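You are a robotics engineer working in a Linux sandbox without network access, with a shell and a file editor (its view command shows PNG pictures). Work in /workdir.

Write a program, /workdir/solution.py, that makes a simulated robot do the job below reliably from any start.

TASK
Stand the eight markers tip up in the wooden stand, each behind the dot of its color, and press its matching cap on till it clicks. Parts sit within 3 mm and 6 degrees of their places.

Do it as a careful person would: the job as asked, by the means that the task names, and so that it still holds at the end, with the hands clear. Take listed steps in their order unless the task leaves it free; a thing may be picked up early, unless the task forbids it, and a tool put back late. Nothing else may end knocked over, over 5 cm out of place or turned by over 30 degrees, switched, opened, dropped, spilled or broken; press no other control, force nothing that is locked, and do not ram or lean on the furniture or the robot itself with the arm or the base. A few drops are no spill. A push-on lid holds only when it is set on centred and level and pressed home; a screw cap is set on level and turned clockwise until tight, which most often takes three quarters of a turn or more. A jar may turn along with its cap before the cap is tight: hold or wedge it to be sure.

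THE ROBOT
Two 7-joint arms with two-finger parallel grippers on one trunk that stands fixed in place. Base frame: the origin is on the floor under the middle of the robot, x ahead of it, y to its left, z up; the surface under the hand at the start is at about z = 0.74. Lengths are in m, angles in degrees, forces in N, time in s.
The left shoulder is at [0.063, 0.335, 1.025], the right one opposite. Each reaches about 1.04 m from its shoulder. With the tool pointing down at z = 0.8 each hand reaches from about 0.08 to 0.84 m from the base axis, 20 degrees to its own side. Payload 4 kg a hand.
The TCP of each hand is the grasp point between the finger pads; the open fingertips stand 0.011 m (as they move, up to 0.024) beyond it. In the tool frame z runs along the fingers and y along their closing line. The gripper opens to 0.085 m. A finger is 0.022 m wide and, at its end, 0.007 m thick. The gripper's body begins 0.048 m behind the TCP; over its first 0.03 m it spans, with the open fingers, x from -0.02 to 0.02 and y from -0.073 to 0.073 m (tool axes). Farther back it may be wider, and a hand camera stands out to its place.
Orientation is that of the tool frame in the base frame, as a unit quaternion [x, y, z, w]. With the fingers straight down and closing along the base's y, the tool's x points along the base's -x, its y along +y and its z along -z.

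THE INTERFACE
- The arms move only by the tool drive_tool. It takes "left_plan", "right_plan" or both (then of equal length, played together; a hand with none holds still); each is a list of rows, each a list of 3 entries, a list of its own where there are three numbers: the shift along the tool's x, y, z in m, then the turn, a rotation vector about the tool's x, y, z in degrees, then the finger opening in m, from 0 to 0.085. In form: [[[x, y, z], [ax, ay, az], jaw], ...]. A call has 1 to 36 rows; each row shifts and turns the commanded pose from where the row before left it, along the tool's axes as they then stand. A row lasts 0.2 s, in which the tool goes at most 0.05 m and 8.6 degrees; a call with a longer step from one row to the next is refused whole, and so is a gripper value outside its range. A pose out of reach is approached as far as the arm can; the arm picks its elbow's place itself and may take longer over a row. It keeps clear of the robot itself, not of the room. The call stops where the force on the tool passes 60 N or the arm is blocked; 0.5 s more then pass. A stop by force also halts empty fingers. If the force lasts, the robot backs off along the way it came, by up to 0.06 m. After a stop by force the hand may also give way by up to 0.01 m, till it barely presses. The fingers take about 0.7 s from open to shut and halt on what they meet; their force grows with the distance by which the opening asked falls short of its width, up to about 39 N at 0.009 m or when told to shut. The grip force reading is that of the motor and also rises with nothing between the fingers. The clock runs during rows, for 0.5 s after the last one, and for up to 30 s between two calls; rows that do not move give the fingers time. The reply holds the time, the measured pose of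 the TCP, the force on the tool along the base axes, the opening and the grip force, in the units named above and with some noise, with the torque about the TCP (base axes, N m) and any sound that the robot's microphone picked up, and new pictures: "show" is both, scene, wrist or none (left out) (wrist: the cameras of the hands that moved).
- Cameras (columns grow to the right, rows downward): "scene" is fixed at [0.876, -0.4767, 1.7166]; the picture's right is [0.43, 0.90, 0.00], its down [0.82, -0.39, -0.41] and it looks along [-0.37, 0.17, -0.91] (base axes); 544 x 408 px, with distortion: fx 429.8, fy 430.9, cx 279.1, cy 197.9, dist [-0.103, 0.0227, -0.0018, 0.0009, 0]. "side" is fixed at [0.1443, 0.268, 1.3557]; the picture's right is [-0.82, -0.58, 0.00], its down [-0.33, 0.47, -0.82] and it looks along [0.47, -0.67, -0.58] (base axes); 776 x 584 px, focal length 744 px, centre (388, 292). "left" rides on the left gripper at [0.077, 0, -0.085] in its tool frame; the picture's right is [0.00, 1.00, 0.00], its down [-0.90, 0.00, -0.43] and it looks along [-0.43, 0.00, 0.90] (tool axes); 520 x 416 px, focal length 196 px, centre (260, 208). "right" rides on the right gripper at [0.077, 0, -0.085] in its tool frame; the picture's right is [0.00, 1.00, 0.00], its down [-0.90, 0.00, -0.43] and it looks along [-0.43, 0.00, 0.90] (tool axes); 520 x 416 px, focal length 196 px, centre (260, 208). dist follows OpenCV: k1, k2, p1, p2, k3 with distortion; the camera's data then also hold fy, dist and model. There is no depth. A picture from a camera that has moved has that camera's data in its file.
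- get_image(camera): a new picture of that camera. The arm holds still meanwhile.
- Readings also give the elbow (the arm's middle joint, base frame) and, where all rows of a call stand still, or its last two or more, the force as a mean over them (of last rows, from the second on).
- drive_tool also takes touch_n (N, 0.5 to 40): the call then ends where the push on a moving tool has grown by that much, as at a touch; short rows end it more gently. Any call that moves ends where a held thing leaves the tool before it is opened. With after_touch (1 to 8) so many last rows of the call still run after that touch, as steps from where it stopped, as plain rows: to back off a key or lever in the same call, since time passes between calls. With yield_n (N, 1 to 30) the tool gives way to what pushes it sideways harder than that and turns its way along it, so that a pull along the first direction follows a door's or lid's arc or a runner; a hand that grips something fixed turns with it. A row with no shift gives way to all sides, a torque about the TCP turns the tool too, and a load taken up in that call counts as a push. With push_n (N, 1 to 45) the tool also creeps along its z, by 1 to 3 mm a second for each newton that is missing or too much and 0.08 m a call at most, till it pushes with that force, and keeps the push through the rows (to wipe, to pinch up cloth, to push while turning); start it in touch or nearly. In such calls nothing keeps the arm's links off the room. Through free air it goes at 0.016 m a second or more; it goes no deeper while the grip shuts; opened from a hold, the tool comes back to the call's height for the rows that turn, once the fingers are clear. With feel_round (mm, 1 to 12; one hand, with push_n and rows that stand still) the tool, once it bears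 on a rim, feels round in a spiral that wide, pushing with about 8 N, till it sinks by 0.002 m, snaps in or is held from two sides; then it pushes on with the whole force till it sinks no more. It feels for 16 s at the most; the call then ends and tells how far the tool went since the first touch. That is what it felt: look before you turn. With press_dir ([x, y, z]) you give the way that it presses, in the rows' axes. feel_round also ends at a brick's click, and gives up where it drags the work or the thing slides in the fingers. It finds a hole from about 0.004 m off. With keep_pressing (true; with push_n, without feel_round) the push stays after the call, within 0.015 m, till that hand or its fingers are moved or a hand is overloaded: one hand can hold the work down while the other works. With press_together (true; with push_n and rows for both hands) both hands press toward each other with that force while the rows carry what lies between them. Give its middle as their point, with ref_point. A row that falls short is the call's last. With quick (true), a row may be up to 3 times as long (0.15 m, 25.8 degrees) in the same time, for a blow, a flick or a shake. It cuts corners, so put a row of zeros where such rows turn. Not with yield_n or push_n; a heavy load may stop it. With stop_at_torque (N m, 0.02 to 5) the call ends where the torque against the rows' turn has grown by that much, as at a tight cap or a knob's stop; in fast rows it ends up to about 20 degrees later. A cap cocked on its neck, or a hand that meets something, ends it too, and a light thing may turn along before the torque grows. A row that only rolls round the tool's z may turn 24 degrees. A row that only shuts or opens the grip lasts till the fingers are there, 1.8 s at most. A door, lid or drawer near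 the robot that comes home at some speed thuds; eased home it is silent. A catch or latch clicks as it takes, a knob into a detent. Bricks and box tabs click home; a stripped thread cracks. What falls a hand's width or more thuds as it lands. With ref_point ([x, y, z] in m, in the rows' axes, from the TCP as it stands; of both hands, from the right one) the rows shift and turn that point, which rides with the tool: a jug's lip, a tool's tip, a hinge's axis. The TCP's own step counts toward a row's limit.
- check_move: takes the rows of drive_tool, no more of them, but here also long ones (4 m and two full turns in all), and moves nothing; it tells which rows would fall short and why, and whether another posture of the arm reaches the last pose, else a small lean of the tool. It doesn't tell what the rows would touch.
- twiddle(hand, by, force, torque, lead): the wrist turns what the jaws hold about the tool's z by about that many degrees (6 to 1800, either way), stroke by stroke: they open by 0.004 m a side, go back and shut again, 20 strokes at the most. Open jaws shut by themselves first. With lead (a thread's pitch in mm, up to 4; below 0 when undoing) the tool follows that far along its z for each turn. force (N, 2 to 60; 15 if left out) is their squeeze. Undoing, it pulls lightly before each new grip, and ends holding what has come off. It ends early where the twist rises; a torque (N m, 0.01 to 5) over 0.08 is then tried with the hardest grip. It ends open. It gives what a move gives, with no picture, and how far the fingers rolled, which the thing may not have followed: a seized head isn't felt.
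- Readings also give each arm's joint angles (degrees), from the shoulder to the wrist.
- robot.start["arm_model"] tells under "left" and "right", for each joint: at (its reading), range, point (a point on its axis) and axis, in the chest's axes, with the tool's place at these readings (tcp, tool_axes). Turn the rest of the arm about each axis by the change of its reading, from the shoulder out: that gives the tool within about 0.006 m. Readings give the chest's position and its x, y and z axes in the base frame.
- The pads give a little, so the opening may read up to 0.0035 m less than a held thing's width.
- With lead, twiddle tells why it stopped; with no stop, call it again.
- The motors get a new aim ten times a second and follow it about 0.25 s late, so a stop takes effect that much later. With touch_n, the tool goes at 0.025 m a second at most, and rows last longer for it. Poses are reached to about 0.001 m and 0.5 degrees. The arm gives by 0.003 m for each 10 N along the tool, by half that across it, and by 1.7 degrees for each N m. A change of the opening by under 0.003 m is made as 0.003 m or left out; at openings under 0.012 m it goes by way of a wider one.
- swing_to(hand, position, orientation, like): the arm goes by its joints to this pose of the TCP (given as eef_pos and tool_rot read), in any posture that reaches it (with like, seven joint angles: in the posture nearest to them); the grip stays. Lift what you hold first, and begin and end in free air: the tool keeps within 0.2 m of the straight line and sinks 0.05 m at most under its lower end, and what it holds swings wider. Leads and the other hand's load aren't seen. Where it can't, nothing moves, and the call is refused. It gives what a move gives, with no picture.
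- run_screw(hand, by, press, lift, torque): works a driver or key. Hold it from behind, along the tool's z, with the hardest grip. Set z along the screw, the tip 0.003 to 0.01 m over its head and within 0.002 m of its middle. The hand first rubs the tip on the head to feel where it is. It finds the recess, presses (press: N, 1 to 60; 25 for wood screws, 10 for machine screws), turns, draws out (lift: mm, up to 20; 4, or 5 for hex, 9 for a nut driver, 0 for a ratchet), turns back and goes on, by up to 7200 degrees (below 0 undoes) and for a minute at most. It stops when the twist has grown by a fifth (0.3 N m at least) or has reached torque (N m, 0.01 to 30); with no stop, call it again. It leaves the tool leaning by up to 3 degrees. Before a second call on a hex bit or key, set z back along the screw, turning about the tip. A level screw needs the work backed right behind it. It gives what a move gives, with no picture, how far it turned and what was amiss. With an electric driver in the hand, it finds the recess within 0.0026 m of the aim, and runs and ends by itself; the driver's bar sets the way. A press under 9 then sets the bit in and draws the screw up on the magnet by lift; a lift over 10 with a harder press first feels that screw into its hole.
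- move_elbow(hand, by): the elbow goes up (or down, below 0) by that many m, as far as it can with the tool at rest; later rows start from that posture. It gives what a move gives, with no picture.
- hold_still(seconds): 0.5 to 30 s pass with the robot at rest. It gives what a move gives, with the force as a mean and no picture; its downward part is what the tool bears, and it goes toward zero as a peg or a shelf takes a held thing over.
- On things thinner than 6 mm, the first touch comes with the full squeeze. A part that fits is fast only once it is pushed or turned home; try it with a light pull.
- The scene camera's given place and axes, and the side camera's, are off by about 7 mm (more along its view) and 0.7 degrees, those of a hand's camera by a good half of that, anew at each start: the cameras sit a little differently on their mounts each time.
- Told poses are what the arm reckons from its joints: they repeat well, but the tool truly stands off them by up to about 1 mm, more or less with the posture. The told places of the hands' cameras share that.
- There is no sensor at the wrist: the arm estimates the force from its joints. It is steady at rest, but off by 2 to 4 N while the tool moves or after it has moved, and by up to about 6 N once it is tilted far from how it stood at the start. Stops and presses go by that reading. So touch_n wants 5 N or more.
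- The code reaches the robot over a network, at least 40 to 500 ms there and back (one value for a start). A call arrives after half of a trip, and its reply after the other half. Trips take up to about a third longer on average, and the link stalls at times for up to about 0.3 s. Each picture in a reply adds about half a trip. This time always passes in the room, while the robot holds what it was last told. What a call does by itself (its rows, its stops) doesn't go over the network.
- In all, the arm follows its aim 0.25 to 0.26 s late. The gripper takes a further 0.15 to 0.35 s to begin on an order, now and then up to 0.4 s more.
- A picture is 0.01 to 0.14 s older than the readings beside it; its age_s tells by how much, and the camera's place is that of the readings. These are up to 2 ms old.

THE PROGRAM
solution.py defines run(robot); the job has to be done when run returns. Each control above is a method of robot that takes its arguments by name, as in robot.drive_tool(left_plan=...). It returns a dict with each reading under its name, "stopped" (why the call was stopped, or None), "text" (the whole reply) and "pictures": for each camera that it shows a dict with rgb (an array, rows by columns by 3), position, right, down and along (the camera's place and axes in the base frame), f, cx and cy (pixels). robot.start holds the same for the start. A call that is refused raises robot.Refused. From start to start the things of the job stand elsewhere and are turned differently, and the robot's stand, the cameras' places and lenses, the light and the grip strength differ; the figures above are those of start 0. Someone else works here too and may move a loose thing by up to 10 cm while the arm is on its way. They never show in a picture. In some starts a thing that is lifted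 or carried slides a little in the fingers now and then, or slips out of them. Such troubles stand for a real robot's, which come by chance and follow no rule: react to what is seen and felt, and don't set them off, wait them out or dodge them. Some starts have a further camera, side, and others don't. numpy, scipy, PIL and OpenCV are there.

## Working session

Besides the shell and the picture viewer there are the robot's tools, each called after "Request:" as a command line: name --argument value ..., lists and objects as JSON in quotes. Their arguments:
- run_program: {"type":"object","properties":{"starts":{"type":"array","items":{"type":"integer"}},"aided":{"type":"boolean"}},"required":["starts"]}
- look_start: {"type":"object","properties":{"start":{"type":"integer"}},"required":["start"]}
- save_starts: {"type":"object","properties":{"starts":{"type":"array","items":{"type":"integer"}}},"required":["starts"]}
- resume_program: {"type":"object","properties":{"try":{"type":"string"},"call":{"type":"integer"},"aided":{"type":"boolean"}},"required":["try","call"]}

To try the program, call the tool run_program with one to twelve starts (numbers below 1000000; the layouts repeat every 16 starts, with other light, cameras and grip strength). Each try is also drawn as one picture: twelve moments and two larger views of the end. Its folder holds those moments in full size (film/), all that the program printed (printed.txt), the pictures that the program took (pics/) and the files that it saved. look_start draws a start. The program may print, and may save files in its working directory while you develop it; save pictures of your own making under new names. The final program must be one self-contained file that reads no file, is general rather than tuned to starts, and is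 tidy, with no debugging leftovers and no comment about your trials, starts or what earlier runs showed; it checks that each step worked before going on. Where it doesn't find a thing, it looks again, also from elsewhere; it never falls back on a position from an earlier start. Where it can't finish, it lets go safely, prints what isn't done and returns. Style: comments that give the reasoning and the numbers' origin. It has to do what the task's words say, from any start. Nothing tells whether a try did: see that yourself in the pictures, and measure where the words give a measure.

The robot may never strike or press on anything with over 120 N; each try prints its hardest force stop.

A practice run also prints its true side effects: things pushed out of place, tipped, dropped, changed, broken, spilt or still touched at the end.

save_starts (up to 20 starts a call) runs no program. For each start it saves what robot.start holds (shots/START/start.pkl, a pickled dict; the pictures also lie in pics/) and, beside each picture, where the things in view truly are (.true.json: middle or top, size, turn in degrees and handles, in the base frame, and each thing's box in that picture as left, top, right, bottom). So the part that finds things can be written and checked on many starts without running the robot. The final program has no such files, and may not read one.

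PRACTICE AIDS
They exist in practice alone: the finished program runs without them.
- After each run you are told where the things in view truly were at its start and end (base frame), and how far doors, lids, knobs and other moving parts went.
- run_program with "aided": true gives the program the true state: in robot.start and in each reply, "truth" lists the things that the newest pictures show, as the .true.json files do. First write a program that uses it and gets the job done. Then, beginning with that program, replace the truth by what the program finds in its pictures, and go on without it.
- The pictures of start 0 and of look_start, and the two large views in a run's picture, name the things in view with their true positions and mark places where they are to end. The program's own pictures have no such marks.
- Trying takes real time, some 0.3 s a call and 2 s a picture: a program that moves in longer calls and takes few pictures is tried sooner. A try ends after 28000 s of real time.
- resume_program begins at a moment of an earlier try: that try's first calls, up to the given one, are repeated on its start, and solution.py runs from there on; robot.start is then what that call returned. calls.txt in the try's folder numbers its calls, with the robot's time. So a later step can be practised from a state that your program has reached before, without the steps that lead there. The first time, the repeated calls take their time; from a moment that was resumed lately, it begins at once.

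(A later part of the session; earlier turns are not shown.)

```bash
cd /workdir && cat src/p4*.py
```

```text
# ---------------------------------------------------------------- the job
CAMERA = np.array([0.077, 0, -0.085])   # its place in the tool frame
SURVEYS = (0.55, 0.40, 0.66)            # the x of the lines along which the table is looked over
HOVER = 55 * MM                         # over a grip: the part is in full view between the fingers
ENTRY = 27 * MM                         # how far a marker goes into its hole, and a cap over the tip
MOST_LEAN = {'marker': 60, 'cap': 36}   # of the hand, when it sets a part in its place


class Missing(Exception):
    """Something wasn't found, from any of the places to look from."""


class Job:
    def __init__(self, robot):
        self.robot, self.arm = robot, Arm(robot)
        self.scene = Scene(None)
        self.mount = np.zeros(6)
        self.held = None                # the part in the fingers, in the tool frame
        self.oriented = set()           # lying caps whose mouth end is known
        self.presses = collections.defaultdict(list)    # for each cap: did this press make it click?
        self.setbacks = 0               # in the present step
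        self.dice = np.random.default_rng(0)

    # -- getting about
    def overhead(self, pose):
        """The pose, raised so that hand and load pass over all that may stand on the table:
        caps (38 mm) or, later, capped markers (139 mm)."""
        floor = self.scene.table + (152 if self.scene.placed else 55) * MM
        return pose.moved(max(0, floor - lowest(pose, OPEN, self.held)) * UP)

    def route(self, goal):
        """Up, across as low as is safe, and down."""
        start, room = self.arm.pose, self.scene.room()
        stops = [start, goal]
        if abs(goal.yaw - start.yaw) > 30:      # turned while it leans, the hand would pass the flip
            stops[1:1] = Pose(start.pos, start.yaw), Pose(goal.pos, goal.yaw)
        across = [start] + through(stops, 25 * MM, 12)
        z = max(start.pos[2], goal.pos[2])
        if np.linalg.norm((goal.pos - start.pos)[:2]) > 0.08:   # things may have been moved meanwhile
            z = max(z, *(self.overhead(pose).pos[2] for pose in across))
        if np.linalg.norm((goal.pos - start.pos)[:2]) > 5 * MM or abs(goal.angles - start.angles).max() > 5:
            while z < 1.15 and any(room.clearance(p.at_height(z), OPEN, self.held) < 10 * MM for p in across):
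                z += 15 * MM
        stops = [stop.at_height(z) for stop in stops]
        # A still row at each corner keeps the arm, which lags, from cutting it.
        return (start.toward(stops[0], 25 * MM) + stops[:1] + through(stops, 40 * MM)
                + stops[-1:] + stops[-1].toward(goal, 25 * MM))

    def go(self, goal):
        for _ in range(2):
            unhindered = self.arm.follow(self.route(goal))
            self.check_hold()
            if not unhindered:
                raise Setback(self.arm.reply['stopped'])
            if self.arm.is_at(goal):
                return
        raise Setback('the arm fell short')

    def unflip(self):
        """Swings a flipped wrist back. With the hand nearly in line with the forearm, this moves
        the empty fingers by no more than 0.12 m."""
        straight = Pose(np.array([0.5, SHOULDER[1], 0.98]), 90, 0, -30)
        self.go(straight)
        self.arm.swing(straight, [0, 10, 0, 120, 0, 20, -87])

    def check_hold(self):
        if self.held and not self.arm.holding:
            lost, self.held = self.held, None
            self.arm.jaw = OPEN
            raise Setback(f'the {lost.colour} {lost.kind} slipped out')

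    def rank(self, options, room, opening):
        """options: (cost, poses, choice). Returns the best few that are within reach and clear, with
        a charge for each millimetre of clearance they lack and for the risk of a flip.
        Setbacks shuffle the costs a bit."""
        options = [(cost + self.dice.random() * max(0, self.setbacks - 1), *rest) for cost, *rest in options]
        ranked = []
        for cost, poses, choice in sorted(options, key=lambda option: option[0]):
            if len(ranked) >= 4 and cost >= ranked[3][0]:
                break
            if all(pose.reachable() and self.overhead(pose).reachable() for pose in poses):
                gap = min(room.clearance(pose, opening) for pose in poses)
                if gap >= TIGHT:
                    cost += max(0, ROOMY - gap) / MM + np.interp(min(p.bend() for p in poses), [10, 25], [5, 0])
                    ranked.append((cost, poses, choice))
                    ranked.sort(key=lambda option: option[0])
        return ranked

    def choose(self, options, room, opening=OPEN):
        """The best choice whose first pose the arm says it can go to."""
        for _, poses, choice in self.rank(options, room, opening):
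            if self.arm.can_follow(self.route(poses[0])):
                return choice
        raise Setback('no room for the hand')

    def hovers(self, goal, low):
        """The heights over the goal to look from: from afar, first from above everything."""
        high = self.overhead(goal).pos[2] - goal.pos[2]
        far = np.linalg.norm((goal.pos - self.arm.pose.pos)[:2]) > 0.08
        return [high, low] if far and high > low + 20 * MM else [low]

    # -- looking
    def load(self):
        pose = self.arm.pose
        return [self.held.carried(pose.pos, pose.axes)] if self.held else []

    def picture(self):
        view = View(self.arm.snapshot(), self.mount)
        self.check_hold()
        return view

    def viewpoint(self, target, yaw, lean, off, distance):
        """A safe pose that has the target in view, so many degrees off the fingers' direction."""
        room = self.scene.room()
        ray = np.array([-np.sin(np.radians(off)), 0, np.cos(np.radians(off))])
        for extra in np.arange(0, 0.2, 0.01):
            pose = Pose(target, yaw, lean).placing(CAMERA + (distance + extra) * ray, target)
            if room.clearance(pose, OPEN) > 15 * MM and lowest(pose, OPEN) > self.scene.table + 45 * MM:
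                break
        return pose

    def picture_from(self, pose):
        self.go(pose)
        return self.picture()

    def look(self):
        """Takes a picture and, if it shows the stand well, makes sure that this is still there."""
        view, scene = self.picture(), self.scene
        if self.held:
            self.check_grip(view)
        points = outline(scene.stand, view.origin)[0]
        rays = view.origin - points
        well_seen = (unit(rays)[:, 2] > 0.35) & (np.linalg.norm(rays, axis=1) < 0.33)
        if np.mean(well_seen & view.shows(points, view.clear(self.load() + scene.standing()))) > GLIMPSE:
            last, found = scene.stand, scene.find_stand([view], self.load())
            if not found:
                self.survey_until(lambda: True)
                raise Setback('the stand was out of sight')
            scene.stand = found
            if np.linalg.norm(found.at(0, SLOTS) - last.at(0, SLOTS), axis=1).max() > 6 * MM:
                raise Setback('the stand has moved')
        return view

    def check_grip(self, view):
        """Measures how the part sits in the fingers. It can only slide and turn between the pads."""
        x, y, z = view.tool[1].T
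        freedoms = shifts(3 * MM * x, 0.7 * MM * y, 3 * MM * z) + turns(4 * y)
        seen = fit(self.held.carried(*view.tool), [view], self.scene.palette, freedoms, reach=16)
        if seen.quality > 0.3:
            self.held = seen.seen_from(*view.tool)

    def sweep(self, x):
        """Pictures of the table with the camera's wide side along x; they overlap by a marker's length."""
        ys = sorted(np.linspace(-0.70, 0.04, 5), reverse=self.arm.pose.pos[1] > SHOULDER[1])
        views = []
        for y in ys:
            pose = Pose(np.array([x, y, 1.0]), 90)
            while not pose.reachable():
                pose = pose.moved(10 * MM * unit(np.array([0.5, SHOULDER[1], 1.0]) - pose.pos))
            views.append(self.picture_from(pose))
        return views

    def wanted(self):
        keys = [(kind, colour) for kind in ('marker', 'cap') for colour in PAINTS]
        return [key for key in keys if key not in self.scene.placed
                and not (self.held and key == (self.held.kind, self.held.colour))]

    def survey_until(self, satisfied):
        """Looks the table over, if need be from several lines."""
        scene = self.scene
        for x in SURVEYS:
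            views = self.sweep(x)
            stand = scene.find_stand(views, self.load())
            if stand:
                scene.stand = stand
                scene.read_table(views, self.load(), self.wanted())
                self.oriented.clear()
                if satisfied():
                    return
        raise Missing('it is nowhere to be seen' if stand else 'the stand is nowhere to be seen')

    def search(self, key):
        """A part that was lost may have fallen into its place, or anywhere on the table."""
        scene = self.scene
        self.inspect()
        if key not in scene.placed:
            self.survey_until(lambda: key in scene.loose)

    def confirm(self, key):
        """Sights a loose part afresh. If it isn't as it was, the plan has to be made anew."""
        view, scene = self.look(), self.scene
        last, seen = scene.loose[key], scene.find(key, [view])
        if not seen:
            del scene.loose[key]
            raise Setback('it is gone')
        if seen.kind == 'cap' and seen.lying:
            seen.axis = seen.axis * (1 if seen.axis @ last.axis >= 0 else -1)
        elif seen.kind == 'cap':
            seen.axis = UP * (1 if scene.end_brightness(seen, view) > 0.7 else -1)
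        scene.loose[key] = seen
        if np.linalg.norm(seen.pos - last.pos) > 8 * MM or angle_between(seen.axis, last.axis) > 12:
            if np.linalg.norm(seen.pos - last.pos) > 30 * MM or angle_between(seen.axis, last.axis) > 40:
                self.oriented.discard(key)
            raise Setback('it is not as it was')
        return seen

    def prepare(self):
        """Finds the stand, learns from it how the camera sits on the hand, and takes stock."""
        scene = self.scene
        self.arm.park_left()
        self.arm.jaw = OPEN
        for x in SURVEYS * 2:
            views = self.sweep(x)
            scene.palette = scene.palette or Palette([view.rgb for view in views])
            scene.stand = scene.find_stand(views)
            if not scene.stand:
                continue
            scene.find_sheets(views, margin=14)
            # The camera's error turns with the hand and the stand doesn't, which tells them apart.
            bearings = (180, -10, 0), (90, -25, 0), (90, 0, 0), (70, 35, 0), (0, 0, -0.06), (0, 0, 0.05)
            close = [self.picture_from(self.viewpoint(scene.stand.pos + dy * Y, yaw, lean, 15, 0.16))
                     for yaw, lean, dy in bearings]
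            mount, stand = np.zeros(6), scene.stand
            for reach in (16, 4):
                stand = scene.fit_stand(stand, close, [], reach=reach, mount=mount)
            if all(scene.fit_stand(stand, [view], [], reach=2).quality > 0.7 for view in close):
                self.mount, scene.stand, scene.table = mount, stand, stand.pos[2] - STAND_HEIGHT
                scene.read_dots(close)
                for view in views:
                    view.remount(mount)
                scene.read_table(views, [], self.wanted())
                return
        raise Missing('the stand is nowhere to be seen')

    # -- taking and putting down
    def grip_options(self, thing):
        may_turn = thing.kind == 'marker' or ('cap', thing.colour) in self.oriented
        options = []
        for grip in grips_for(thing, may_turn):
            pose = grip.pose(thing)
            poses = [pose, replace(pose.moved(0.08 * UP), lean=45)] if grip.lean == -45 else [pose]
            options.append((grip.cost + (abs(pose.yaw - self.arm.yaw) + abs(pose.yaw - 90)) / 200, poses, grip))
        return options

    def find_mouth(self, key):
        """Looks at both ends of a lying cap from 40 degrees; the darker one is the mouth."""
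        scene, ends = self.scene, []
        cap = scene.loose[key]
        yaw = heading_of(cap.axis) % 180
        for lean, off in ((20, 20), (-35, -5)):
            view = self.picture_from(self.viewpoint(cap.pos, yaw, lean, off, 0.2))
            seen = scene.find(key, [view])
            if not seen or np.linalg.norm(seen.pos - cap.pos) > 15 * MM or not seen.lying:
                del scene.loose[key]
                raise Setback('it is not as it was')
            ends.append(scene.end_brightness(seen, view))
        closed_end = level(yaw) * (1 if ends[1] > ends[0] else -1)
        scene.loose[key] = replace(seen, axis=seen.axis * np.sign(seen.axis @ closed_end))
        self.oriented.add(key)

    def take(self, key):
        scene, arm = self.scene, self.arm
        thing, room = scene.loose[key], scene.room(but=key)
        in_the_open = abs(thing.axis[1]) > 0.85 and room.distance(thing.pos[None]) > 0.06
        if thing.kind == 'cap' and in_the_open and key not in self.oriented:
            self.find_mouth(key)
            thing = scene.loose[key]
        grip = self.choose(self.grip_options(thing), room)
        for height in self.hovers(grip.pose(thing), HOVER):
            self.go(grip.pose(thing).moved(height * UP))
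            thing = self.confirm(key)
        goal = grip.pose(thing)
        arm.settle_at(goal.moved(30 * MM * UP))
        if arm.lower_to(goal) > 3 * MM:
            raise Setback('the hand touched something')
        arm.set_jaw(0)
        del scene.loose[key]
        self.presses.pop(key, None)
        if not arm.holding:
            arm.set_jaw(OPEN)
            raise Setback('the fingers shut on nothing')
        held = thing.seen_from(arm.pose.pos, arm.pose.axes)
        self.held = replace(held, pos=held.pos * [1, 0, 1], axis=unit(held.axis * [1, 0, 1]))   # the pads centre it
        arm.shift(30 * MM * UP)
        self.check_hold()

    def resting(self, spot, yaw, elevation):
        """The pose that sets the held part on the table, pointing this way."""
        held = self.held
        height = RADIUS[held.kind] if elevation % 180 == 0 else HALF_LENGTH[held.kind]
        pose = Pose(spot, yaw, lean_for(held, elevation)).placing(held.pos, np.r_[spot[:2], self.scene.table + height])
        return pose.moved(max(0, self.scene.table + 1 * MM - lowest(pose, OPEN)) * UP)

    def put_down(self):
        """Sets the held part on bare table between the robot and the stand: a cap on its mouth if
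        the hand can lean that far, anything else lying along y, where the hand has room to turn it."""
        scene, arm, held = self.scene, self.arm, self.held
        elevations = ([90] if held.kind == 'cap' else []) + [0, 180, -90, 90]
        elevation = next(e for e in elevations if abs(lean_for(held, e)) <= 55)
        parking = elevation == 90
        home = np.array([scene.stand.pos[0] - 0.17, -0.62 if parking else -0.40, scene.table])
        room, options = scene.room(), []
        for x, y in itertools.product(np.arange(0.30, 0.53, 0.02), np.arange(-0.74, -0.09, 0.02)):
            spot = np.array([x, y, scene.table])
            spine = spot + np.outer([-1, 0, 1], Y) * (0 if parking else 50 * MM)
            bare = min(scene.chart.read(scene.to_anything, spine).min(), room.distance(spine))
            if bare < 40 * MM:
                continue
            # A lying thing may roll a little, so it is given more room.
            cost = 20 * np.linalg.norm(spot - home) + 50 * max(0, (0.07 if parking else 0.11) - bare)
            for yaw in (0, 45, 90, 135) if parking else (90 + elevation % 360 // 180 * 180,):
                poses = [self.resting(spot, yaw, elevation)]
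                if not parking:         # and the poses that will turn it
                    poses += [Pose(spot, 90, lean).placing(corner_point(-45, 0), spot + 25 * MM * UP) for lean in (-45, 45)]
                options.append((cost + abs(yaw - arm.yaw) / 200, poses, (spot, yaw, elevation)))
        plan = self.choose(options, room)
        self.go(self.resting(*plan).moved(HOVER * UP))
        self.look()
        goal = self.resting(*plan)
        arm.settle_at(goal.moved(15 * MM * UP))
        gap = arm.lower_to(goal.moved(-1 * MM * UP))
        self.check_hold()
        if gap > 7 * MM:
            raise Setback('something is in the way')
        scene.loose[held.kind, held.colour], = self.load()
        self.release(OPEN)

    def release(self, opening):
        self.arm.set_jaw(opening)
        self.held = None
        self.arm.shift(HOVER * UP)
        self.arm.jaw = OPEN

    # -- setting parts in their places
    def seating(self, yaw):
        """The pose that has the held part upright in its place."""
        held = self.held
        return Pose(held.pos, yaw, lean_for(held, 90)).placing(held.pos, self.scene.seat(held.kind, held.colour).pos)

    def lower_into_seat(self):
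        scene, arm, held = self.scene, self.arm, self.held
        # At 60 degrees a leaning hand is over the holes that are still empty, and sees them well.
        options = [(abs(yaw - 60) / 60, [self.seating(yaw)], yaw) for yaw in range(-30, 346, 15)]
        yaw = self.choose(options, scene.room(but=('marker', held.colour)), AJAR)
        for height in self.hovers(self.seating(yaw), ENTRY + 10 * MM):
            self.go(self.seating(yaw).moved(height * UP))
            self.look()
        # The camera is least sure of distances, so a part that doesn't enter is tried nearer and farther.
        for forward, left in (0, 0), (1.5, 0), (-1.5, 0), (0, 1.5), (0, -1.5):
            goal = self.seating(yaw).moved((forward * level(yaw) + left * level(yaw + 90)) * MM)
            arm.settle_at(goal.moved((ENTRY + 5 * MM) * UP))
            gap = arm.lower_to(goal.moved(-1.5 * MM * UP), gently=8 * MM)
            self.check_hold()
            if gap < 7 * MM:
                return
            arm.shift((ENTRY + 8 * MM - gap) * UP)
            self.look()
        raise Setback('it does not go in')

    def press_with_fingertips(self, key):
        """For a cap that takes more force than the grip passes on: a push fit takes up to 45 N."""
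        scene, arm = self.scene, self.arm

        def on_top():
            return Pose(UP, 90).placing(finger_length(0) * UP, scene.seat(*key).at(HALF_LENGTH['cap']))

        self.go(on_top().moved(HOVER * UP))
        self.look()
        arm.set_jaw(0)
        arm.settle_at(on_top().moved(15 * MM * UP))
        arm.clicked = False
        if arm.lower_to(on_top().moved(-2 * MM * UP)) < 10 * MM:
            arm.press(48)
        arm.shift(HOVER * UP)
        arm.jaw = OPEN
        self.presses[key].append(arm.clicked)
        if not arm.clicked:
            self.inspect()

    def set_in_place(self, key):
        scene, arm = self.scene, self.arm
        arm.clicked = False
        self.lower_into_seat()
        if key[0] == 'cap':
            arm.press(28)               # from about 30 N on, a cap slides between the pads
            self.presses[key].append(arm.clicked)
        self.release(AJAR)
        scene.placed.add(key)
        if not scene.is_seated(key, [self.look()]):
            self.inspect()

    def inspect(self):
        """Looks at the stand from the front and believes only what it sees there."""
        scene = self.scene
        views = []
        for dy in (-0.07, 0.07):
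            self.go(self.viewpoint(scene.stand.pos + dy * Y + 0.06 * UP, 0, 10, 22, 0.22))
            views.append(self.look())
        placed = set()
        for colour in PAINTS:
            capped = scene.is_seated(('cap', colour), views)
            if capped:
                placed.add(('cap', colour))
            if capped or scene.is_seated(('marker', colour), views):
                placed.add(('marker', colour))
        scene.placed = placed
        scene.loose = {key: thing for key, thing in scene.loose.items() if key not in placed}

    # -- the steps
    def boxed_in(self, cap):
        """Whether the markers, once they stand, will leave the hand too little room at this cap."""
        scene = self.scene
        room = scene.room(but=('cap', cap.colour), more=[scene.seat('marker', colour) for colour in PAINTS])
        ranked = self.rank([(grip.cost, [grip.pose(cap)], grip) for grip in grips_for(cap, False)], room, OPEN)
        return not ranked or ranked[0][0] > 2.1

    def ready_cap(self, key):
        """One move toward having the cap on its mouth, where it can be taken later. True when so."""
        cap = self.scene.loose.get(key)
        if self.held:
            self.put_down()
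        elif not cap:
            self.search(key)
        elif cap.axis[2] < 0.9 or self.boxed_in(cap):
            self.take(key)
        else:
            return True
        return False

    def place(self, key):
        """One move toward having the part in its place. True when no more is to be done."""
        if key in self.scene.placed:
            if key[0] == 'marker' or any(self.presses[key]) or len(self.presses[key]) >= 3:
                return True
            self.press_with_fingertips(key)
        elif self.held and abs(lean_for(self.held, 90)) <= MOST_LEAN[key[0]]:
            self.set_in_place(key)
        elif self.held:
            self.put_down()
        elif key in self.scene.loose:
            self.take(key)
        else:
            self.search(key)
        return False

    def recover(self):
        """Gets the hand out of whatever it met. If trouble repeats, the table is looked over."""
        arm = self.arm
        arm.follow(arm.pose.toward(arm.pose.moved(max(0, self.scene.table + 0.06 - lowest(arm.pose, OPEN, self.held)) * UP), 10 * MM))
        if self.setbacks % 3 == 0:
            self.survey_until(lambda: True)

    def see_through(self, step, key):
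        self.setbacks, troubled = 0, False
        for _ in range(24):
            try:
                if troubled:
                    troubled = False
                    self.recover()
                if self.arm.flipped and not self.held:
                    self.unflip()
                if step(key):
                    return
            except (Setback, self.robot.Refused) as setback:
                print(f'{key[1]} {key[0]}: {setback}')
                self.setbacks, troubled = self.setbacks + 1, True
                if self.setbacks > 8:
                    break
            except Missing as missing:
                print(f'{key[1]} {key[0]}: {missing}')
                break
        self.let_go()

    def let_go(self):
        """Frees the hand: properly if it can be, else by setting the part down on what is below."""
        for _ in range(3):
            try:
                if self.held:
                    self.put_down()
                return
            except (Setback, Missing, self.robot.Refused):
                self.setbacks += 1
        if self.held:
            pose = self.arm.pose
            self.arm.lower_to(pose.moved((self.scene.table + 1 * MM - lowest(pose, OPEN, self.held)) * UP))
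            self.release(OPEN)

    def undone(self):
        left = [f'the {colour} {kind} is not in its place' for kind, colour in self.wanted()]
        return left + [f'the {colour} cap was not heard to click' for kind, colour in self.scene.placed
                       if kind == 'cap' and not any(self.presses[kind, colour])]

    def work(self):
        scene = self.scene
        self.prepare()
        # Caps that lie, or stand too near the holes, are best seen to while the stand is empty.
        for colour in PAINTS:
            self.see_through(self.ready_cap, ('cap', colour))
        for _ in range(3):
            # From left to right: the leaning hand needs the room over the empty holes on its right.
            colours = sorted(PAINTS, key=lambda colour: -scene.seat('marker', colour).pos[1])
            for colour in colours:
                self.see_through(self.place, ('marker', colour))
            for colour in colours:
                if ('marker', colour) in scene.placed:
                    self.see_through(self.place, ('cap', colour))
            self.see_through(lambda _: self.inspect() or True, ('stand', 'wooden'))
            if not self.undone():
                break


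def run(robot):
    job = Job(robot)
    try:
        job.work()
    except (Setback, Missing, robot.Refused) as trouble:
        print(f'Giving up: {trouble}')
    job.let_go()
    job.arm.shift(max(0, 1.05 - job.arm.pose.pos[2]) * UP, 25 * MM)
    print('Not done: ' + '; '.join(job.undone()) if job.undone() else 'All eight markers stand, with their caps on.')
```

```bash
cd /workdir && cat src/dbg.py && cat exp/g.py && cat exp/s6.py && ls runs | tail -30
```

```text
# ======================= development tail (never in the final file)
import pickle, time, traceback
np.set_printoptions(precision=4, suppress=True, linewidth=220)
_T = open('trace.txt', 'w'); _LOG = []; _J = [None]; _N = [0, 0]
_MAX = 1100
class _Stop(Exception): pass
def _t(*a): print(*a, file=_T, flush=True)
def _f(x):
    if isinstance(x, Thing): return f'<{x.colour} {x.kind} {np.round(x.pos*1e3,1)} {np.round(x.axis,3)} q{x.quality:.2f}>'
    if isinstance(x, Pose): return f'P({np.round(x.pos*1e3,1)} {np.round(x.angles,1)})'
    if isinstance(x, Grip): return f'G({x.yaw:.0f},{x.lean},{x.along*1e3:.0f})'
    if isinstance(x, (list, tuple)): return '[' + ','.join(_f(y) for y in x[:4]) + ']'
    if isinstance(x, (View, Room, Chart)): return type(x).__name__ + str(getattr(x, 'n', ''))
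    if isinstance(x, float): return f'{x:.4f}'
    return str(x)[:70]
class _Proxy:
    def __init__(s, r): s.r = r; s.start = r.start; s.Refused = r.Refused; s.truth = {t['name']: t for t in r.start.get('truth', [])}
    def __getattr__(s, name):
        def call(**kw):
            if _N[0] > _MAX: raise _Stop()
            r = getattr(s.r, name)(**kw); _N[0] += 1
            for t in r.get('truth', []) or []: s.truth[t['name']] = t
            e = {k: v for k, v in r.items() if k != 'pictures'}
            e['pictures'] = {c: {**p, 'rgb': cv2.imencode('.png', p['rgb'])[1]} for c, p in (r.get('pictures') or {}).items()}
            _LOG.append((name, kw, e))
            heard = [l for l in r['text'].split('\n') if 'heard' in l]
            if name == 'check_move':
                if 'fall short' in r['text']: _t('      CHECK', r['text'][:200])
            elif r.get('stopped') or heard or kw.get('touch_n') or abs(np.array(r['right_contact_force'])).max() > 6:
                _t(f'      #{_N[0]} t{r["time_s"]}', r['right_eef_pos'], 'F', r['right_contact_force'], 'w', r['right_gripper_width'], (r.get('stopped') or '')[:90], *heard)
            return r
        return call
def _wrap(cls, name, after=None, args=True):
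    fn = getattr(cls, name)
    def w(self, *a, **k):
        if after is None: _t(f'{name} #{_N[0]}', *[_f(x) for x in a]); return fn(self, *a, **k)
        r = fn(self, *a, **k); _t(f'   {name}', *([_f(x) for x in a] if args else []), '->', _f(r), after(self, r, *a)); return r
    setattr(cls, name, w)
def _err(thing):
    if not thing: return ''
    t = _J[0].robot.truth.get({'marker': f'{thing.colour} marker', 'cap': f'{thing.colour} marker cap', 'stand': 'marker stand'}[thing.kind])
    return '' if not t else f'err {np.round((thing.pos - t["centre"] - (thing.kind == "stand") * .016 * UP) * 1e3, 1)} tilt {t["tilt"]}'
_vi = View.__init__
def _vinit(self, *a): _vi(self, *a); _N[1] += 1; self.n = _N[1]
View.__init__ = _vinit
for _n in 'take put_down set_in_place inspect press_with_fingertips find_mouth recover survey_until let_go unflip search'.split(): _wrap(Job, _n)
_wrap(Job, 'go', lambda j, r, g: f'J{np.round(j.arm.reply["right_joint angles"]).astype(int).tolist()} t{j.arm.reply["time_s"]}')
_wrap(Job, 'choose', lambda j, r, *a: '', False)
_wrap(Job, 'boxed_in', lambda *a: '')
_cg = Job.check_grip
def _check_grip(self, view):
    b = self.held; _cg(self, view); _t('   grip', _f(view), _f(b), '->', _f(self.held) if self.held is not b else 'KEPT', _err(self.load()[0]))
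Job.check_grip = _check_grip
_wrap(Scene, 'find', lambda s, r, *a: _err(r) + ' ' + _f(a[1]) + _f(a[0]), False)
_wrap(Scene, 'find_stand', lambda s, r, *a: _err(r) + ' ' + _f(a[0]), False)
_wrap(Scene, 'is_seated', lambda *a: _f(_LAST[0]))
_wrap(Scene, 'end_brightness', lambda *a: '', False)
_wrap(Scene, 'read_table', lambda s, *a: f'{s.sheets} table {s.table} mount {_J[0].mount} {list(s.slots)}', False)
_wrap(Arm, 'lower_to', lambda *a: '')
_fit = fit; _LAST = [None]
def fit(*a, **k): _LAST[0] = _fit(*a, **k); return _LAST[0]
_ji = Job.__init__
def _jinit(self, r): _ji(self, r); _J[0] = self
Job.__init__ = _jinit
_print = print
def print(*a, **k):
    _print(*a, **k)
    if 'file' not in k: _print('>>>', *a, file=_T, flush=True)
_run = run
def run(robot):
    t0 = time.time()
    try: _run(_Proxy(robot))
    except _Stop: print('CALL LIMIT')
    except Exception: print(traceback.format_exc()[-1500:])
    finally:
        pickle.dump(_LOG, open('log.pkl', 'wb')); print('calls', _N, 'real', round(time.time() - t0), 'cpu', round(time.process_time()))
# harness for logs of the debug build: views numbered as in trace.txt
import pickle,sys,time,cv2,numpy as np,re
np.set_printoptions(linewidth=200,suppress=True,precision=3)
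exec(open('/workdir/src/all.py').read())
def load(run):
    log=pickle.load(open(f'/workdir/runs/{run}/log.pkl','rb'))
    return log
def replies(log):
    out=[None]
    for name,kw,e in log:
        if kw.get('show')=='wrist' and 'right' in e['pictures']: out.append(e)
    return out
def view(e,mount):
    p=dict(e['pictures']['right']); p['rgb']=cv2.imdecode(p['rgb'],cv2.IMREAD_COLOR)
    return View({**e,'pictures':{'right':p}},mount)
def setup(run):
    log=load(run); R=replies(log); txt=open(f'/workdir/runs/{run}/trace.txt').read()
    m=re.search(r"table (0\.\d+) mount \[([^\]]*)\] (\[.*\])",txt)
    mount=np.array(m.group(2).split(),float)
    sc=Scene(Palette([view(e,mount).rgb for e in R[1:6]])); sc.table=float(m.group(1))
    sc.slots=dict(zip(eval(m.group(3)),SLOTS))
    return log,R,mount,sc
def T(s):
    m=re.match(r'<(\w+) (\w+) \[([^\]]*)\] \[([^\]]*)\]',s)
    return Thing(m.group(2),m.group(1),np.array(m.group(3).split(),float)/1e3,unit(np.array(m.group(4).split(),float)))
def draw(view,things,pal,scale=1,covers=()):
    im=np.clip(view.rgb*pal.gain,0,255); mask=view.clear(covers)
    im=im*(0.6+0.4*mask[...,None])
    im=cv2.resize(im.astype(np.uint8),None,fx=scale,fy=scale,interpolation=cv2.INTER_CUBIC)
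    for t in things:
        P,n,off,su=find_edges(t,view,mask,pal,2)
        for p,o,s in zip(view.project(P),off,su):
            cv2.circle(im,np.rint((p+.5)*scale-.5).astype(int).tolist(),1 if scale>1 else 0,(0,255,255) if abs(o)<1 and s>.5 else (255,0,255),-1)
    return im
def save(ims,c,name='a'):
    ims=list(ims)
    while len(ims)%c: ims.append(ims[0]*0)
    cv2.imwrite(f'/workdir/v/{name}.png',np.vstack([np.hstack(ims[i:i+c]) for i in range(0,len(ims),c)])[...,::-1])
exec(open('/workdir/exp/g.py').read())
def state(run,n):
    log,R,mount,sc=setup(run); held=None
    for l in open(f'/workdir/runs/{run}/trace.txt'):
        m=re.match(r'\s+grip View(\d+) (<.*?>) -> (<.*?>|KEPT)',l)
        if m and int(m.group(1))==n: held=T(m.group(2) if m.group(3)=='KEPT' else m.group(3))
        if l.startswith('   find_stand') and re.search(rf'View{n}\b',l): break
        m=re.match(r'\s+find_stand -> (<.*?>)',l)
        if m: sc.stand=T(m.group(1))
        m=re.match(r'set_in_place #\d+ \[(\w+),(\w+)\]',l)
        if m: pend=m.groups()
        if l.startswith('   is_seated') and 'True' in l: sc.placed.add(tuple(re.search(r'\[(\w+),(\w+)\]',l).groups()))
    v=view(R[n],mount)
    return sc,v,[held.carried(*v.tool)] if held else []
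if __name__=='__main__':
  ims=[]
  for st,n in ((2,45),(6,120),(7,95),(8,40),(8,46),(8,84)):
    sc,v,load_=state(f'011_start{st}',n)
    s=sc.fit_stand(sc.stand,[v],load_,scrap=GLIMPSE); s2=fit(sc.stand,[v],sc.palette,ON_TABLE+turns(3*UP),load_+sc.standing(),scrap=GLIMPSE)
    print(st,n,round(s.quality,2),round(s2.quality,2),(s2.pos-sc.stand.pos)*1e3, np.mean(v.shows(outline(sc.stand,v.origin)[0],v.clear(load_+sc.standing()))), [round(sc.dot_likeness(s2,sl,[v],load_+sc.standing())[c],2) for c,sl in sc.slots.items()])
    ims.append(draw(v,[sc.stand],sc.palette,1.5,load_+sc.standing())[:480])
  save(ims,2)
002_start0
003_start0
004_start0
004_start1
004_start10
004_start11
004_start2
004_start3
004_start4
004_start5
004_start6
004_start7
004_start8
004_start9
005_start0
006_start0
007_start0
008_start0
009_start0
010_start0
011_start1
011_start2
011_start3
011_start4
011_start5
011_start6
011_start7
011_start8
```

```bash
cd /workdir && grep -n ">>>" runs/011_start5/trace.txt | head -80; cat runs/011_start5/printed.txt | tail -40
```

```text
283:>>> brown marker: no room for the hand
290:>>> brown marker: no room for the hand
297:>>> brown marker: no room for the hand
322:>>> brown marker: no room for the hand
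329:>>> brown marker: no room for the hand
336:>>> brown marker: no room for the hand
361:>>> brown marker: no room for the hand
368:>>> brown marker: no room for the hand
375:>>> brown marker: no room for the hand
391:>>> black marker: the stand has moved
504:>>> green cap: no room for the hand
511:>>> green cap: no room for the hand
518:>>> green cap: no room for the hand
539:>>> green cap: no room for the hand
546:>>> green cap: no room for the hand
553:>>> green cap: no room for the hand
574:>>> green cap: no room for the hand
581:>>> green cap: no room for the hand
588:>>> green cap: no room for the hand
650:>>> black cap: no room for the hand
657:>>> black cap: no room for the hand
664:>>> black cap: no room for the hand
683:>>> black cap: no room for the hand
690:>>> black cap: no room for the hand
697:>>> black cap: no room for the hand
716:>>> black cap: no room for the hand
723:>>> black cap: no room for the hand
782:>>> brown marker: the arm fell short
789:>>> brown marker: no room for the hand
796:>>> brown marker: no room for the hand
799:>>> brown marker: the arm fell short
807:>>> brown marker: no room for the hand
814:>>> brown marker: no room for the hand
817:>>> brown marker: the arm fell short
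824:>>> brown marker: no room for the hand
831:>>> brown marker: no room for the hand
928:>>> brown marker: no room for the hand
935:>>> brown marker: no room for the hand
942:>>> brown marker: no room for the hand
959:>>> brown marker: no room for the hand
966:>>> brown marker: no room for the hand
973:>>> brown marker: no room for the hand
990:>>> brown marker: no room for the hand
997:>>> brown marker: no room for the hand
1004:>>> brown marker: no room for the hand
1021:>>> Not done: the brown marker is not in its place; the brown cap is not in its place
1022:>>> calls [887, 154] real 1001 cpu 56
brown marker: no room for the hand
brown marker: no room for the hand
black marker: the stand has moved
green cap: no room for the hand
green cap: no room for the hand
green cap: no room for the hand
green cap: no room for the hand
green cap: no room for the hand
green cap: no room for the hand
green cap: no room for the hand
green cap: no room for the hand
green cap: no room for the hand
black cap: no room for the hand
black cap: no room for the hand
black cap: no room for the hand
black cap: no room for the hand
black cap: no room for the hand
black cap: no room for the hand
black cap: no room for the hand
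black cap: no room for the hand
brown marker: the arm fell short
brown marker: no room for the hand
brown marker: no room for the hand
brown marker: the arm fell short
brown marker: no room for the hand
brown marker: no room for the hand
brown marker: the arm fell short
brown marker: no room for the hand
brown marker: no room for the hand
brown marker: no room for the hand
brown marker: no room for the hand
brown marker: no room for the hand
brown marker: no room for the hand
brown marker: no room for the hand
brown marker: no room for the hand
brown marker: no room for the hand
brown marker: no room for the hand
brown marker: no room for the hand
Not done: the brown marker is not in its place; the brown cap is not in its place
calls [887, 154] real 1001 cpu 56
```

```bash
cd /workdir && sed -n 270,300p runs/011_start5/trace.txt | cut -c1-260; echo ...; sed -n 385,395p runs/011_start5/trace.txt | cut -c1-260; echo ...; sed -n 498,512p runs/011_start5/trace.txt | cut -c1-260; echo ...; sed -n 770,835p runs/011_start5/trace.txt | cut -c1-260
```

```text
   find_stand -> <wood stand [ 617.5 -378.3  771.8] [ 0.999 -0.042  0.   ] q0.88> err [ 0.5 -0.3 -0.2] tilt 0 [View55]
   go P([ 614.4 -447.6  849.9] [60.  43.3  0. ]) -> None J[-6, 59, 52, 87, -83, 92, -40] t522.4
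   grip View56 <purple marker [-8.5 -0.2 16.4] [-0.686 -0.    -0.728] q0.70> -> <purple marker [-8.3 -0.4 16.5] [-0.677 -0.    -0.736] q0.63> err [ 0.5 -0.6 -0.8] tilt 2
   find_stand -> <wood stand [ 617.6 -378.4  771.8] [ 0.999 -0.043  0.   ] q0.91> err [ 0.6 -0.4 -0.2] tilt 0 [View56]
      #300 t527.7 [0.6152, -0.4469, 0.813] F [-0.5, -2.4, 3.2] w 0.0158 
   lower_to P([ 614.4 -447.4  811.8] [60.  42.6  0. ]) -> 0.0012 
   find_stand -> <wood stand [ 617.6 -378.2  771.9] [ 0.999 -0.043  0.   ] q0.90> err [ 0.6 -0.2 -0.1] tilt 0 [View57]
   is_seated [marker,purple] [View57] -> True <purple marker [ 623.3 -432.8  806.6] [0.014 0.007 1.   ] q0.74>
take #303 [marker,brown]
      CHECK right hand would fall short: row 20 (row 20: joint 4 at its end (1 is at the shoulder); short by 0.031 m and 7.0 degrees; another posture of the arm reaches the last pose)
      CHECK right hand would fall short: row 14 (row 14: joint 4 at its end (1 is at the shoulder); short by 0.016 m and 7.0 degrees; another posture of the arm reaches the last pose)
      CHECK right hand would fall short: row 20 (row 20: joint 4 at its end (1 is at the shoulder); short by 0.021 m and 4.0 degrees; another posture of the arm reaches the last pose)
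      CHECK right hand would fall short: row 14 (row 14: joint 4 at its end (1 is at the shoulder); short by 0.007 m and 3.0 degrees; another posture of the arm reaches the last pose)
>>> brown marker: no room for the hand
recover #307
take #308 [marker,brown]
      CHECK right hand would fall short: row 20 (row 20: joint 4 at its end (1 is at the shoulder); short by 0.031 m and 7.0 degrees; another posture of the arm reaches the last pose)
      CHECK right hand would fall short: row 14 (row 14: joint 4 at its end (1 is at the shoulder); short by 0.016 m and 7.0 degrees; another posture of the arm reaches the last pose)
      CHECK right hand would fall short: row 20 (row 20: joint 4 at its end (1 is at the shoulder); short by 0.021 m and 4.0 degrees; another posture of the arm reaches the last pose)
      CHECK right hand would fall short: row 14 (row 14: joint 4 at its end (1 is at the shoulder); short by 0.007 m and 3.0 degrees; another posture of the arm reaches the last pose)
>>> brown marker: no room for the hand
recover #312
take #313 [marker,brown]
      CHECK right hand would fall short: row 20 (row 20: joint 4 at its end (1 is at the shoulder); short by 0.031 m and 7.0 degrees; another posture of the arm reaches the last pose)
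      CHECK right hand would fall short: row 20 (row 20: joint 4 at its end (1 is at the shoulder); short by 0.021 m and 4.0 degrees; another posture of the arm reaches the last pose)
      CHECK right hand would fall short: row 14 (row 14: joint 4 at its end (1 is at the shoulder); short by 0.016 m and 7.0 degrees; another posture of the arm reaches the last pose)
      CHECK right hand would fall short: row 14 (row 14: joint 4 at its end (1 is at the shoulder); short by 0.007 m and 3.0 degrees; another posture of the arm reaches the last pose)
>>> brown marker: no room for the hand
recover #317
survey_until #318 <function Job.recover.<locals>.<lambda> at 0x7f184f1a19e0>
   go P([ 550. -700. 1000.] [90.  0.  0.]) -> None J[-16, 54, 66, 49, -48, 98, -30] t540.8
...
   lower_to P([ 690.6 -564.6  778.4] [180.   0.   0.]) -> 0.0001 
put_down #376
   choose -> [[ 0.46   -0.4     0.7397],270,180] 
   go P([ 460.  -402.4  820.3] [270.    1.3   0. ]) -> None J[14, 34, 33, 113, -27, 40, 126] t601.2
   grip View70 <black marker [ 2.8  0.  17.5] [ 1.     0.    -0.023] q0.90> -> <black marker [ 3.8 -0.3 16.9] [ 1.     0.    -0.016] q0.90> err [0.6 0.9 1.1] tilt 91
   find_stand -> <wood stand [ 617.3 -378.6  772.3] [ 0.999 -0.041  0.   ] q0.97> err [ 0.3 -0.6  0.3] tilt 0 [View70]
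>>> black marker: the stand has moved
recover #379
put_down #380
   choose -> [[ 0.46   -0.4     0.7397],270,180] 
   go P([ 460.3 -403.5  819.7] [270.    0.9   0. ]) -> None J[14, 35, 33, 113, -26, 40, 126] t604.6
...
   is_seated [cap,yellow] [View89] -> True <yellow cap [ 627.8 -326.   857.5] [-0.005  0.01   1.   ] q0.85>
take #485 [cap,green]
      CHECK right hand would fall short: row 9, 10 (row 9: joint 4 at its end (1 is at the shoulder); short by 0.021 m and 2.0 degrees; another posture of the arm reaches the last pose)
      CHECK right hand would fall short: row 11, 12 (row 11: joint 4 at its end (1 is at the shoulder); short by 0.031 m and 7.0 degrees; another posture of the arm reaches the last pose)
      CHECK right hand would fall short: row 9, 10 (row 9: joint 4 at its end (1 is at the shoulder); short by 0.021 m and 3.0 degrees; another posture of the arm reaches the last pose)
      CHECK right hand would fall short: row 12, 13, 14 (row 12: joint 4 at its end (1 is at the shoulder); short by 0.01 m and 2.0 degrees; another posture of the arm reaches the last pose)
>>> green cap: no room for the hand
recover #489
take #490 [cap,green]
      CHECK right hand would fall short: row 11, 12 (row 11: joint 4 at its end (1 is at the shoulder); short by 0.031 m and 7.0 degrees; another posture of the arm reaches the last pose)
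      CHECK right hand would fall short: row 9, 10 (row 9: joint 4 at its end (1 is at the shoulder); short by 0.021 m and 2.0 degrees; another posture of the arm reaches the last pose)
      CHECK right hand would fall short: row 12, 13, 14 (row 12: joint 4 at its end (1 is at the shoulder); short by 0.01 m and 2.0 degrees; another posture of the arm reaches the last pose)
      CHECK right hand would fall short: row 9, 10 (row 9: joint 4 at its end (1 is at the shoulder); short by 0.021 m and 3.0 degrees; another posture of the arm reaches the last pose)
>>> green cap: no room for the hand
recover #494
...
   is_seated [cap,black] [View125,View126] -> True <black cap [ 620.4 -506.3  859.2] [-0.007  0.006  1.   ] q0.96>
take #698 [marker,brown]
   choose -> G(-0,10,-3) 
   go P([ 687.9 -705.8  916.9] [-0.1 10.   0. ]) -> None J[-20, 69, 72, 30, -72, 94, -132] t963.8
   find_stand -> <wood stand [ 617.8 -380.3  771.8] [ 0.999 -0.042  0.   ] q0.98> err [ 0.8 -0.3 -0.2] tilt 0 [View127]
   find -> <brown marker [ 693.6 -705.8  758.7] [ 1.    -0.001  0.016] q0.80> err [ 0.6 -0.8 -1.3] tilt 90 [View127][marker,brown]
   go P([ 688.6 -705.8  832.7] [-0. 10.  0.]) -> None J[-16, 74, 73, 40, -75, 86, -126] t966.8
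   find -> <brown marker [ 693.7 -705.7  758.8] [ 1.    -0.001  0.013] q0.73> err [ 0.7 -0.7 -1.2] tilt 90 [View128][marker,brown]
      #707 t973.0 [0.6886, -0.7056, 0.7775] F [1.6, -1.2, 1.3] w 0.0324 
   lower_to P([ 688.8 -705.6  777.8] [-0. 10.  0.]) -> -0.0003 
put_down #709
   choose -> [[ 0.44   -0.4     0.7397],90,0] 
>>> brown marker: the arm fell short
recover #712
put_down #713
      CHECK right hand would fall short: row 3 (row 3: joint 4 at its end (1 is at the shoulder); short by 0.001 m and 5.0 degrees; another posture of the arm reaches the last pose)
      CHECK right hand would fall short: row 3 (row 3: joint 4 at its end (1 is at the shoulder); short by 0.001 m and 5.0 degrees; another posture of the arm reaches the last pose)
      CHECK right hand would fall short: row 3 (row 3: joint 4 at its end (1 is at the shoulder); short by 0.001 m and 5.0 degrees; another posture of the arm reaches the last pose)
      CHECK right hand would fall short: row 3 (row 3: joint 4 at its end (1 is at the shoulder); short by 0.001 m and 5.0 degrees; another posture of the arm reaches the last pose)
>>> brown marker: no room for the hand
recover #717
put_down #718
      CHECK right hand would fall short: row 3 (row 3: joint 4 at its end (1 is at the shoulder); short by 0.001 m and 5.0 degrees; another posture of the arm reaches the last pose)
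      CHECK right hand would fall short: row 3 (row 3: joint 4 at its end (1 is at the shoulder); short by 0.001 m and 5.0 degrees; another posture of the arm reaches the last pose)
      CHECK right hand would fall short: row 3 (row 3: joint 4 at its end (1 is at the shoulder); short by 0.001 m and 5.0 degrees; another posture of the arm reaches the last pose)
      CHECK right hand would fall short: row 3 (row 3: joint 4 at its end (1 is at the shoulder); short by 0.001 m and 5.0 degrees; another posture of the arm reaches the last pose)
>>> brown marker: no room for the hand
recover #722
survey_until #723 <function Job.recover.<locals>.<lambda> at 0x7f184f1a19e0>
>>> brown marker: the arm fell short
recover #725
put_down #726
      CHECK right hand would fall short: row 3 (row 3: joint 4 at its end (1 is at the shoulder); short by 0.001 m and 6.0 degrees; another posture of the arm reaches the last pose)
      CHECK right hand would fall short: row 3 (row 3: joint 4 at its end (1 is at the shoulder); short by 0.001 m and 6.0 degrees; another posture of the arm reaches the last pose)
      CHECK right hand would fall short: row 3 (row 3: joint 4 at its end (1 is at the shoulder); short by 0.001 m and 6.0 degrees; another posture of the arm reaches the last pose)
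      CHECK right hand would fall short: row 3 (row 3: joint 4 at its end (1 is at the shoulder); short by 0.001 m and 6.0 degrees; another posture of the arm reaches the last pose)
      CHECK right hand would fall short: row 3 (row 3: joint 4 at its end (1 is at the shoulder); short by 0.001 m and 6.0 degrees; another posture of the arm reaches the last pose)
>>> brown marker: no room for the hand
recover #731
put_down #732
      CHECK right hand would fall short: row 3 (row 3: joint 4 at its end (1 is at the shoulder); short by 0.001 m and 6.0 degrees; another posture of the arm reaches the last pose)
      CHECK right hand would fall short: row 3 (row 3: joint 4 at its end (1 is at the shoulder); short by 0.001 m and 6.0 degrees; another posture of the arm reaches the last pose)
      CHECK right hand would fall short: row 3 (row 3: joint 4 at its end (1 is at the shoulder); short by 0.001 m and 6.0 degrees; another posture of the arm reaches the last pose)
      CHECK right hand would fall short: row 3 (row 3: joint 4 at its end (1 is at the shoulder); short by 0.001 m and 6.0 degrees; another posture of the arm reaches the last pose)
>>> brown marker: no room for the hand
recover #736
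survey_until #737 <function Job.recover.<locals>.<lambda> at 0x7f184f1a19e0>
>>> brown marker: the arm fell short
recover #739
put_down #740
      CHECK right hand would fall short: row 3 (row 3: joint 4 at its end (1 is at the shoulder); short by 0.001 m and 6.0 degrees; another posture of the arm reaches the last pose)
      CHECK right hand would fall short: row 3 (row 3: joint 4 at its end (1 is at the shoulder); short by 0.001 m and 6.0 degrees; another posture of the arm reaches the last pose)
      CHECK right hand would fall short: row 3 (row 3: joint 4 at its end (1 is at the shoulder); short by 0.001 m and 6.0 degrees; another posture of the arm reaches the last pose)
      CHECK right hand would fall short: row 3 (row 3: joint 4 at its end (1 is at the shoulder); short by 0.001 m and 6.0 degrees; another posture of the arm reaches the last pose)
>>> brown marker: no room for the hand
recover #744
put_down #745
      CHECK right hand would fall short: row 3 (row 3: joint 4 at its end (1 is at the shoulder); short by 0.001 m and 6.0 degrees; another posture of the arm reaches the last pose)
      CHECK right hand would fall short: row 3 (row 3: joint 4 at its end (1 is at the shoulder); short by 0.001 m and 6.0 degrees; another posture of the arm reaches the last pose)
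      CHECK right hand would fall short: row 3 (row 3: joint 4 at its end (1 is at the shoulder); short by 0.001 m and 6.0 degrees; another posture of the arm reaches the last pose)
      CHECK right hand would fall short: row 3 (row 3: joint 4 at its end (1 is at the shoulder); short by 0.001 m and 6.0 degrees; another posture of the arm reaches the last pose)
>>> brown marker: no room for the hand
let_go #749
put_down #749
      CHECK right hand would fall short: row 3 (row 3: joint 4 at its end (1 is at the shoulder); short by 0.001 m and 6.0 degrees; another posture of the arm reaches the last pose)
      CHECK right hand would fall short: row 3 (row 3: joint 4 at its end (1 is at the shoulder); short by 0.001 m and 6.0 degrees; another posture of the arm reaches the last pose)
```

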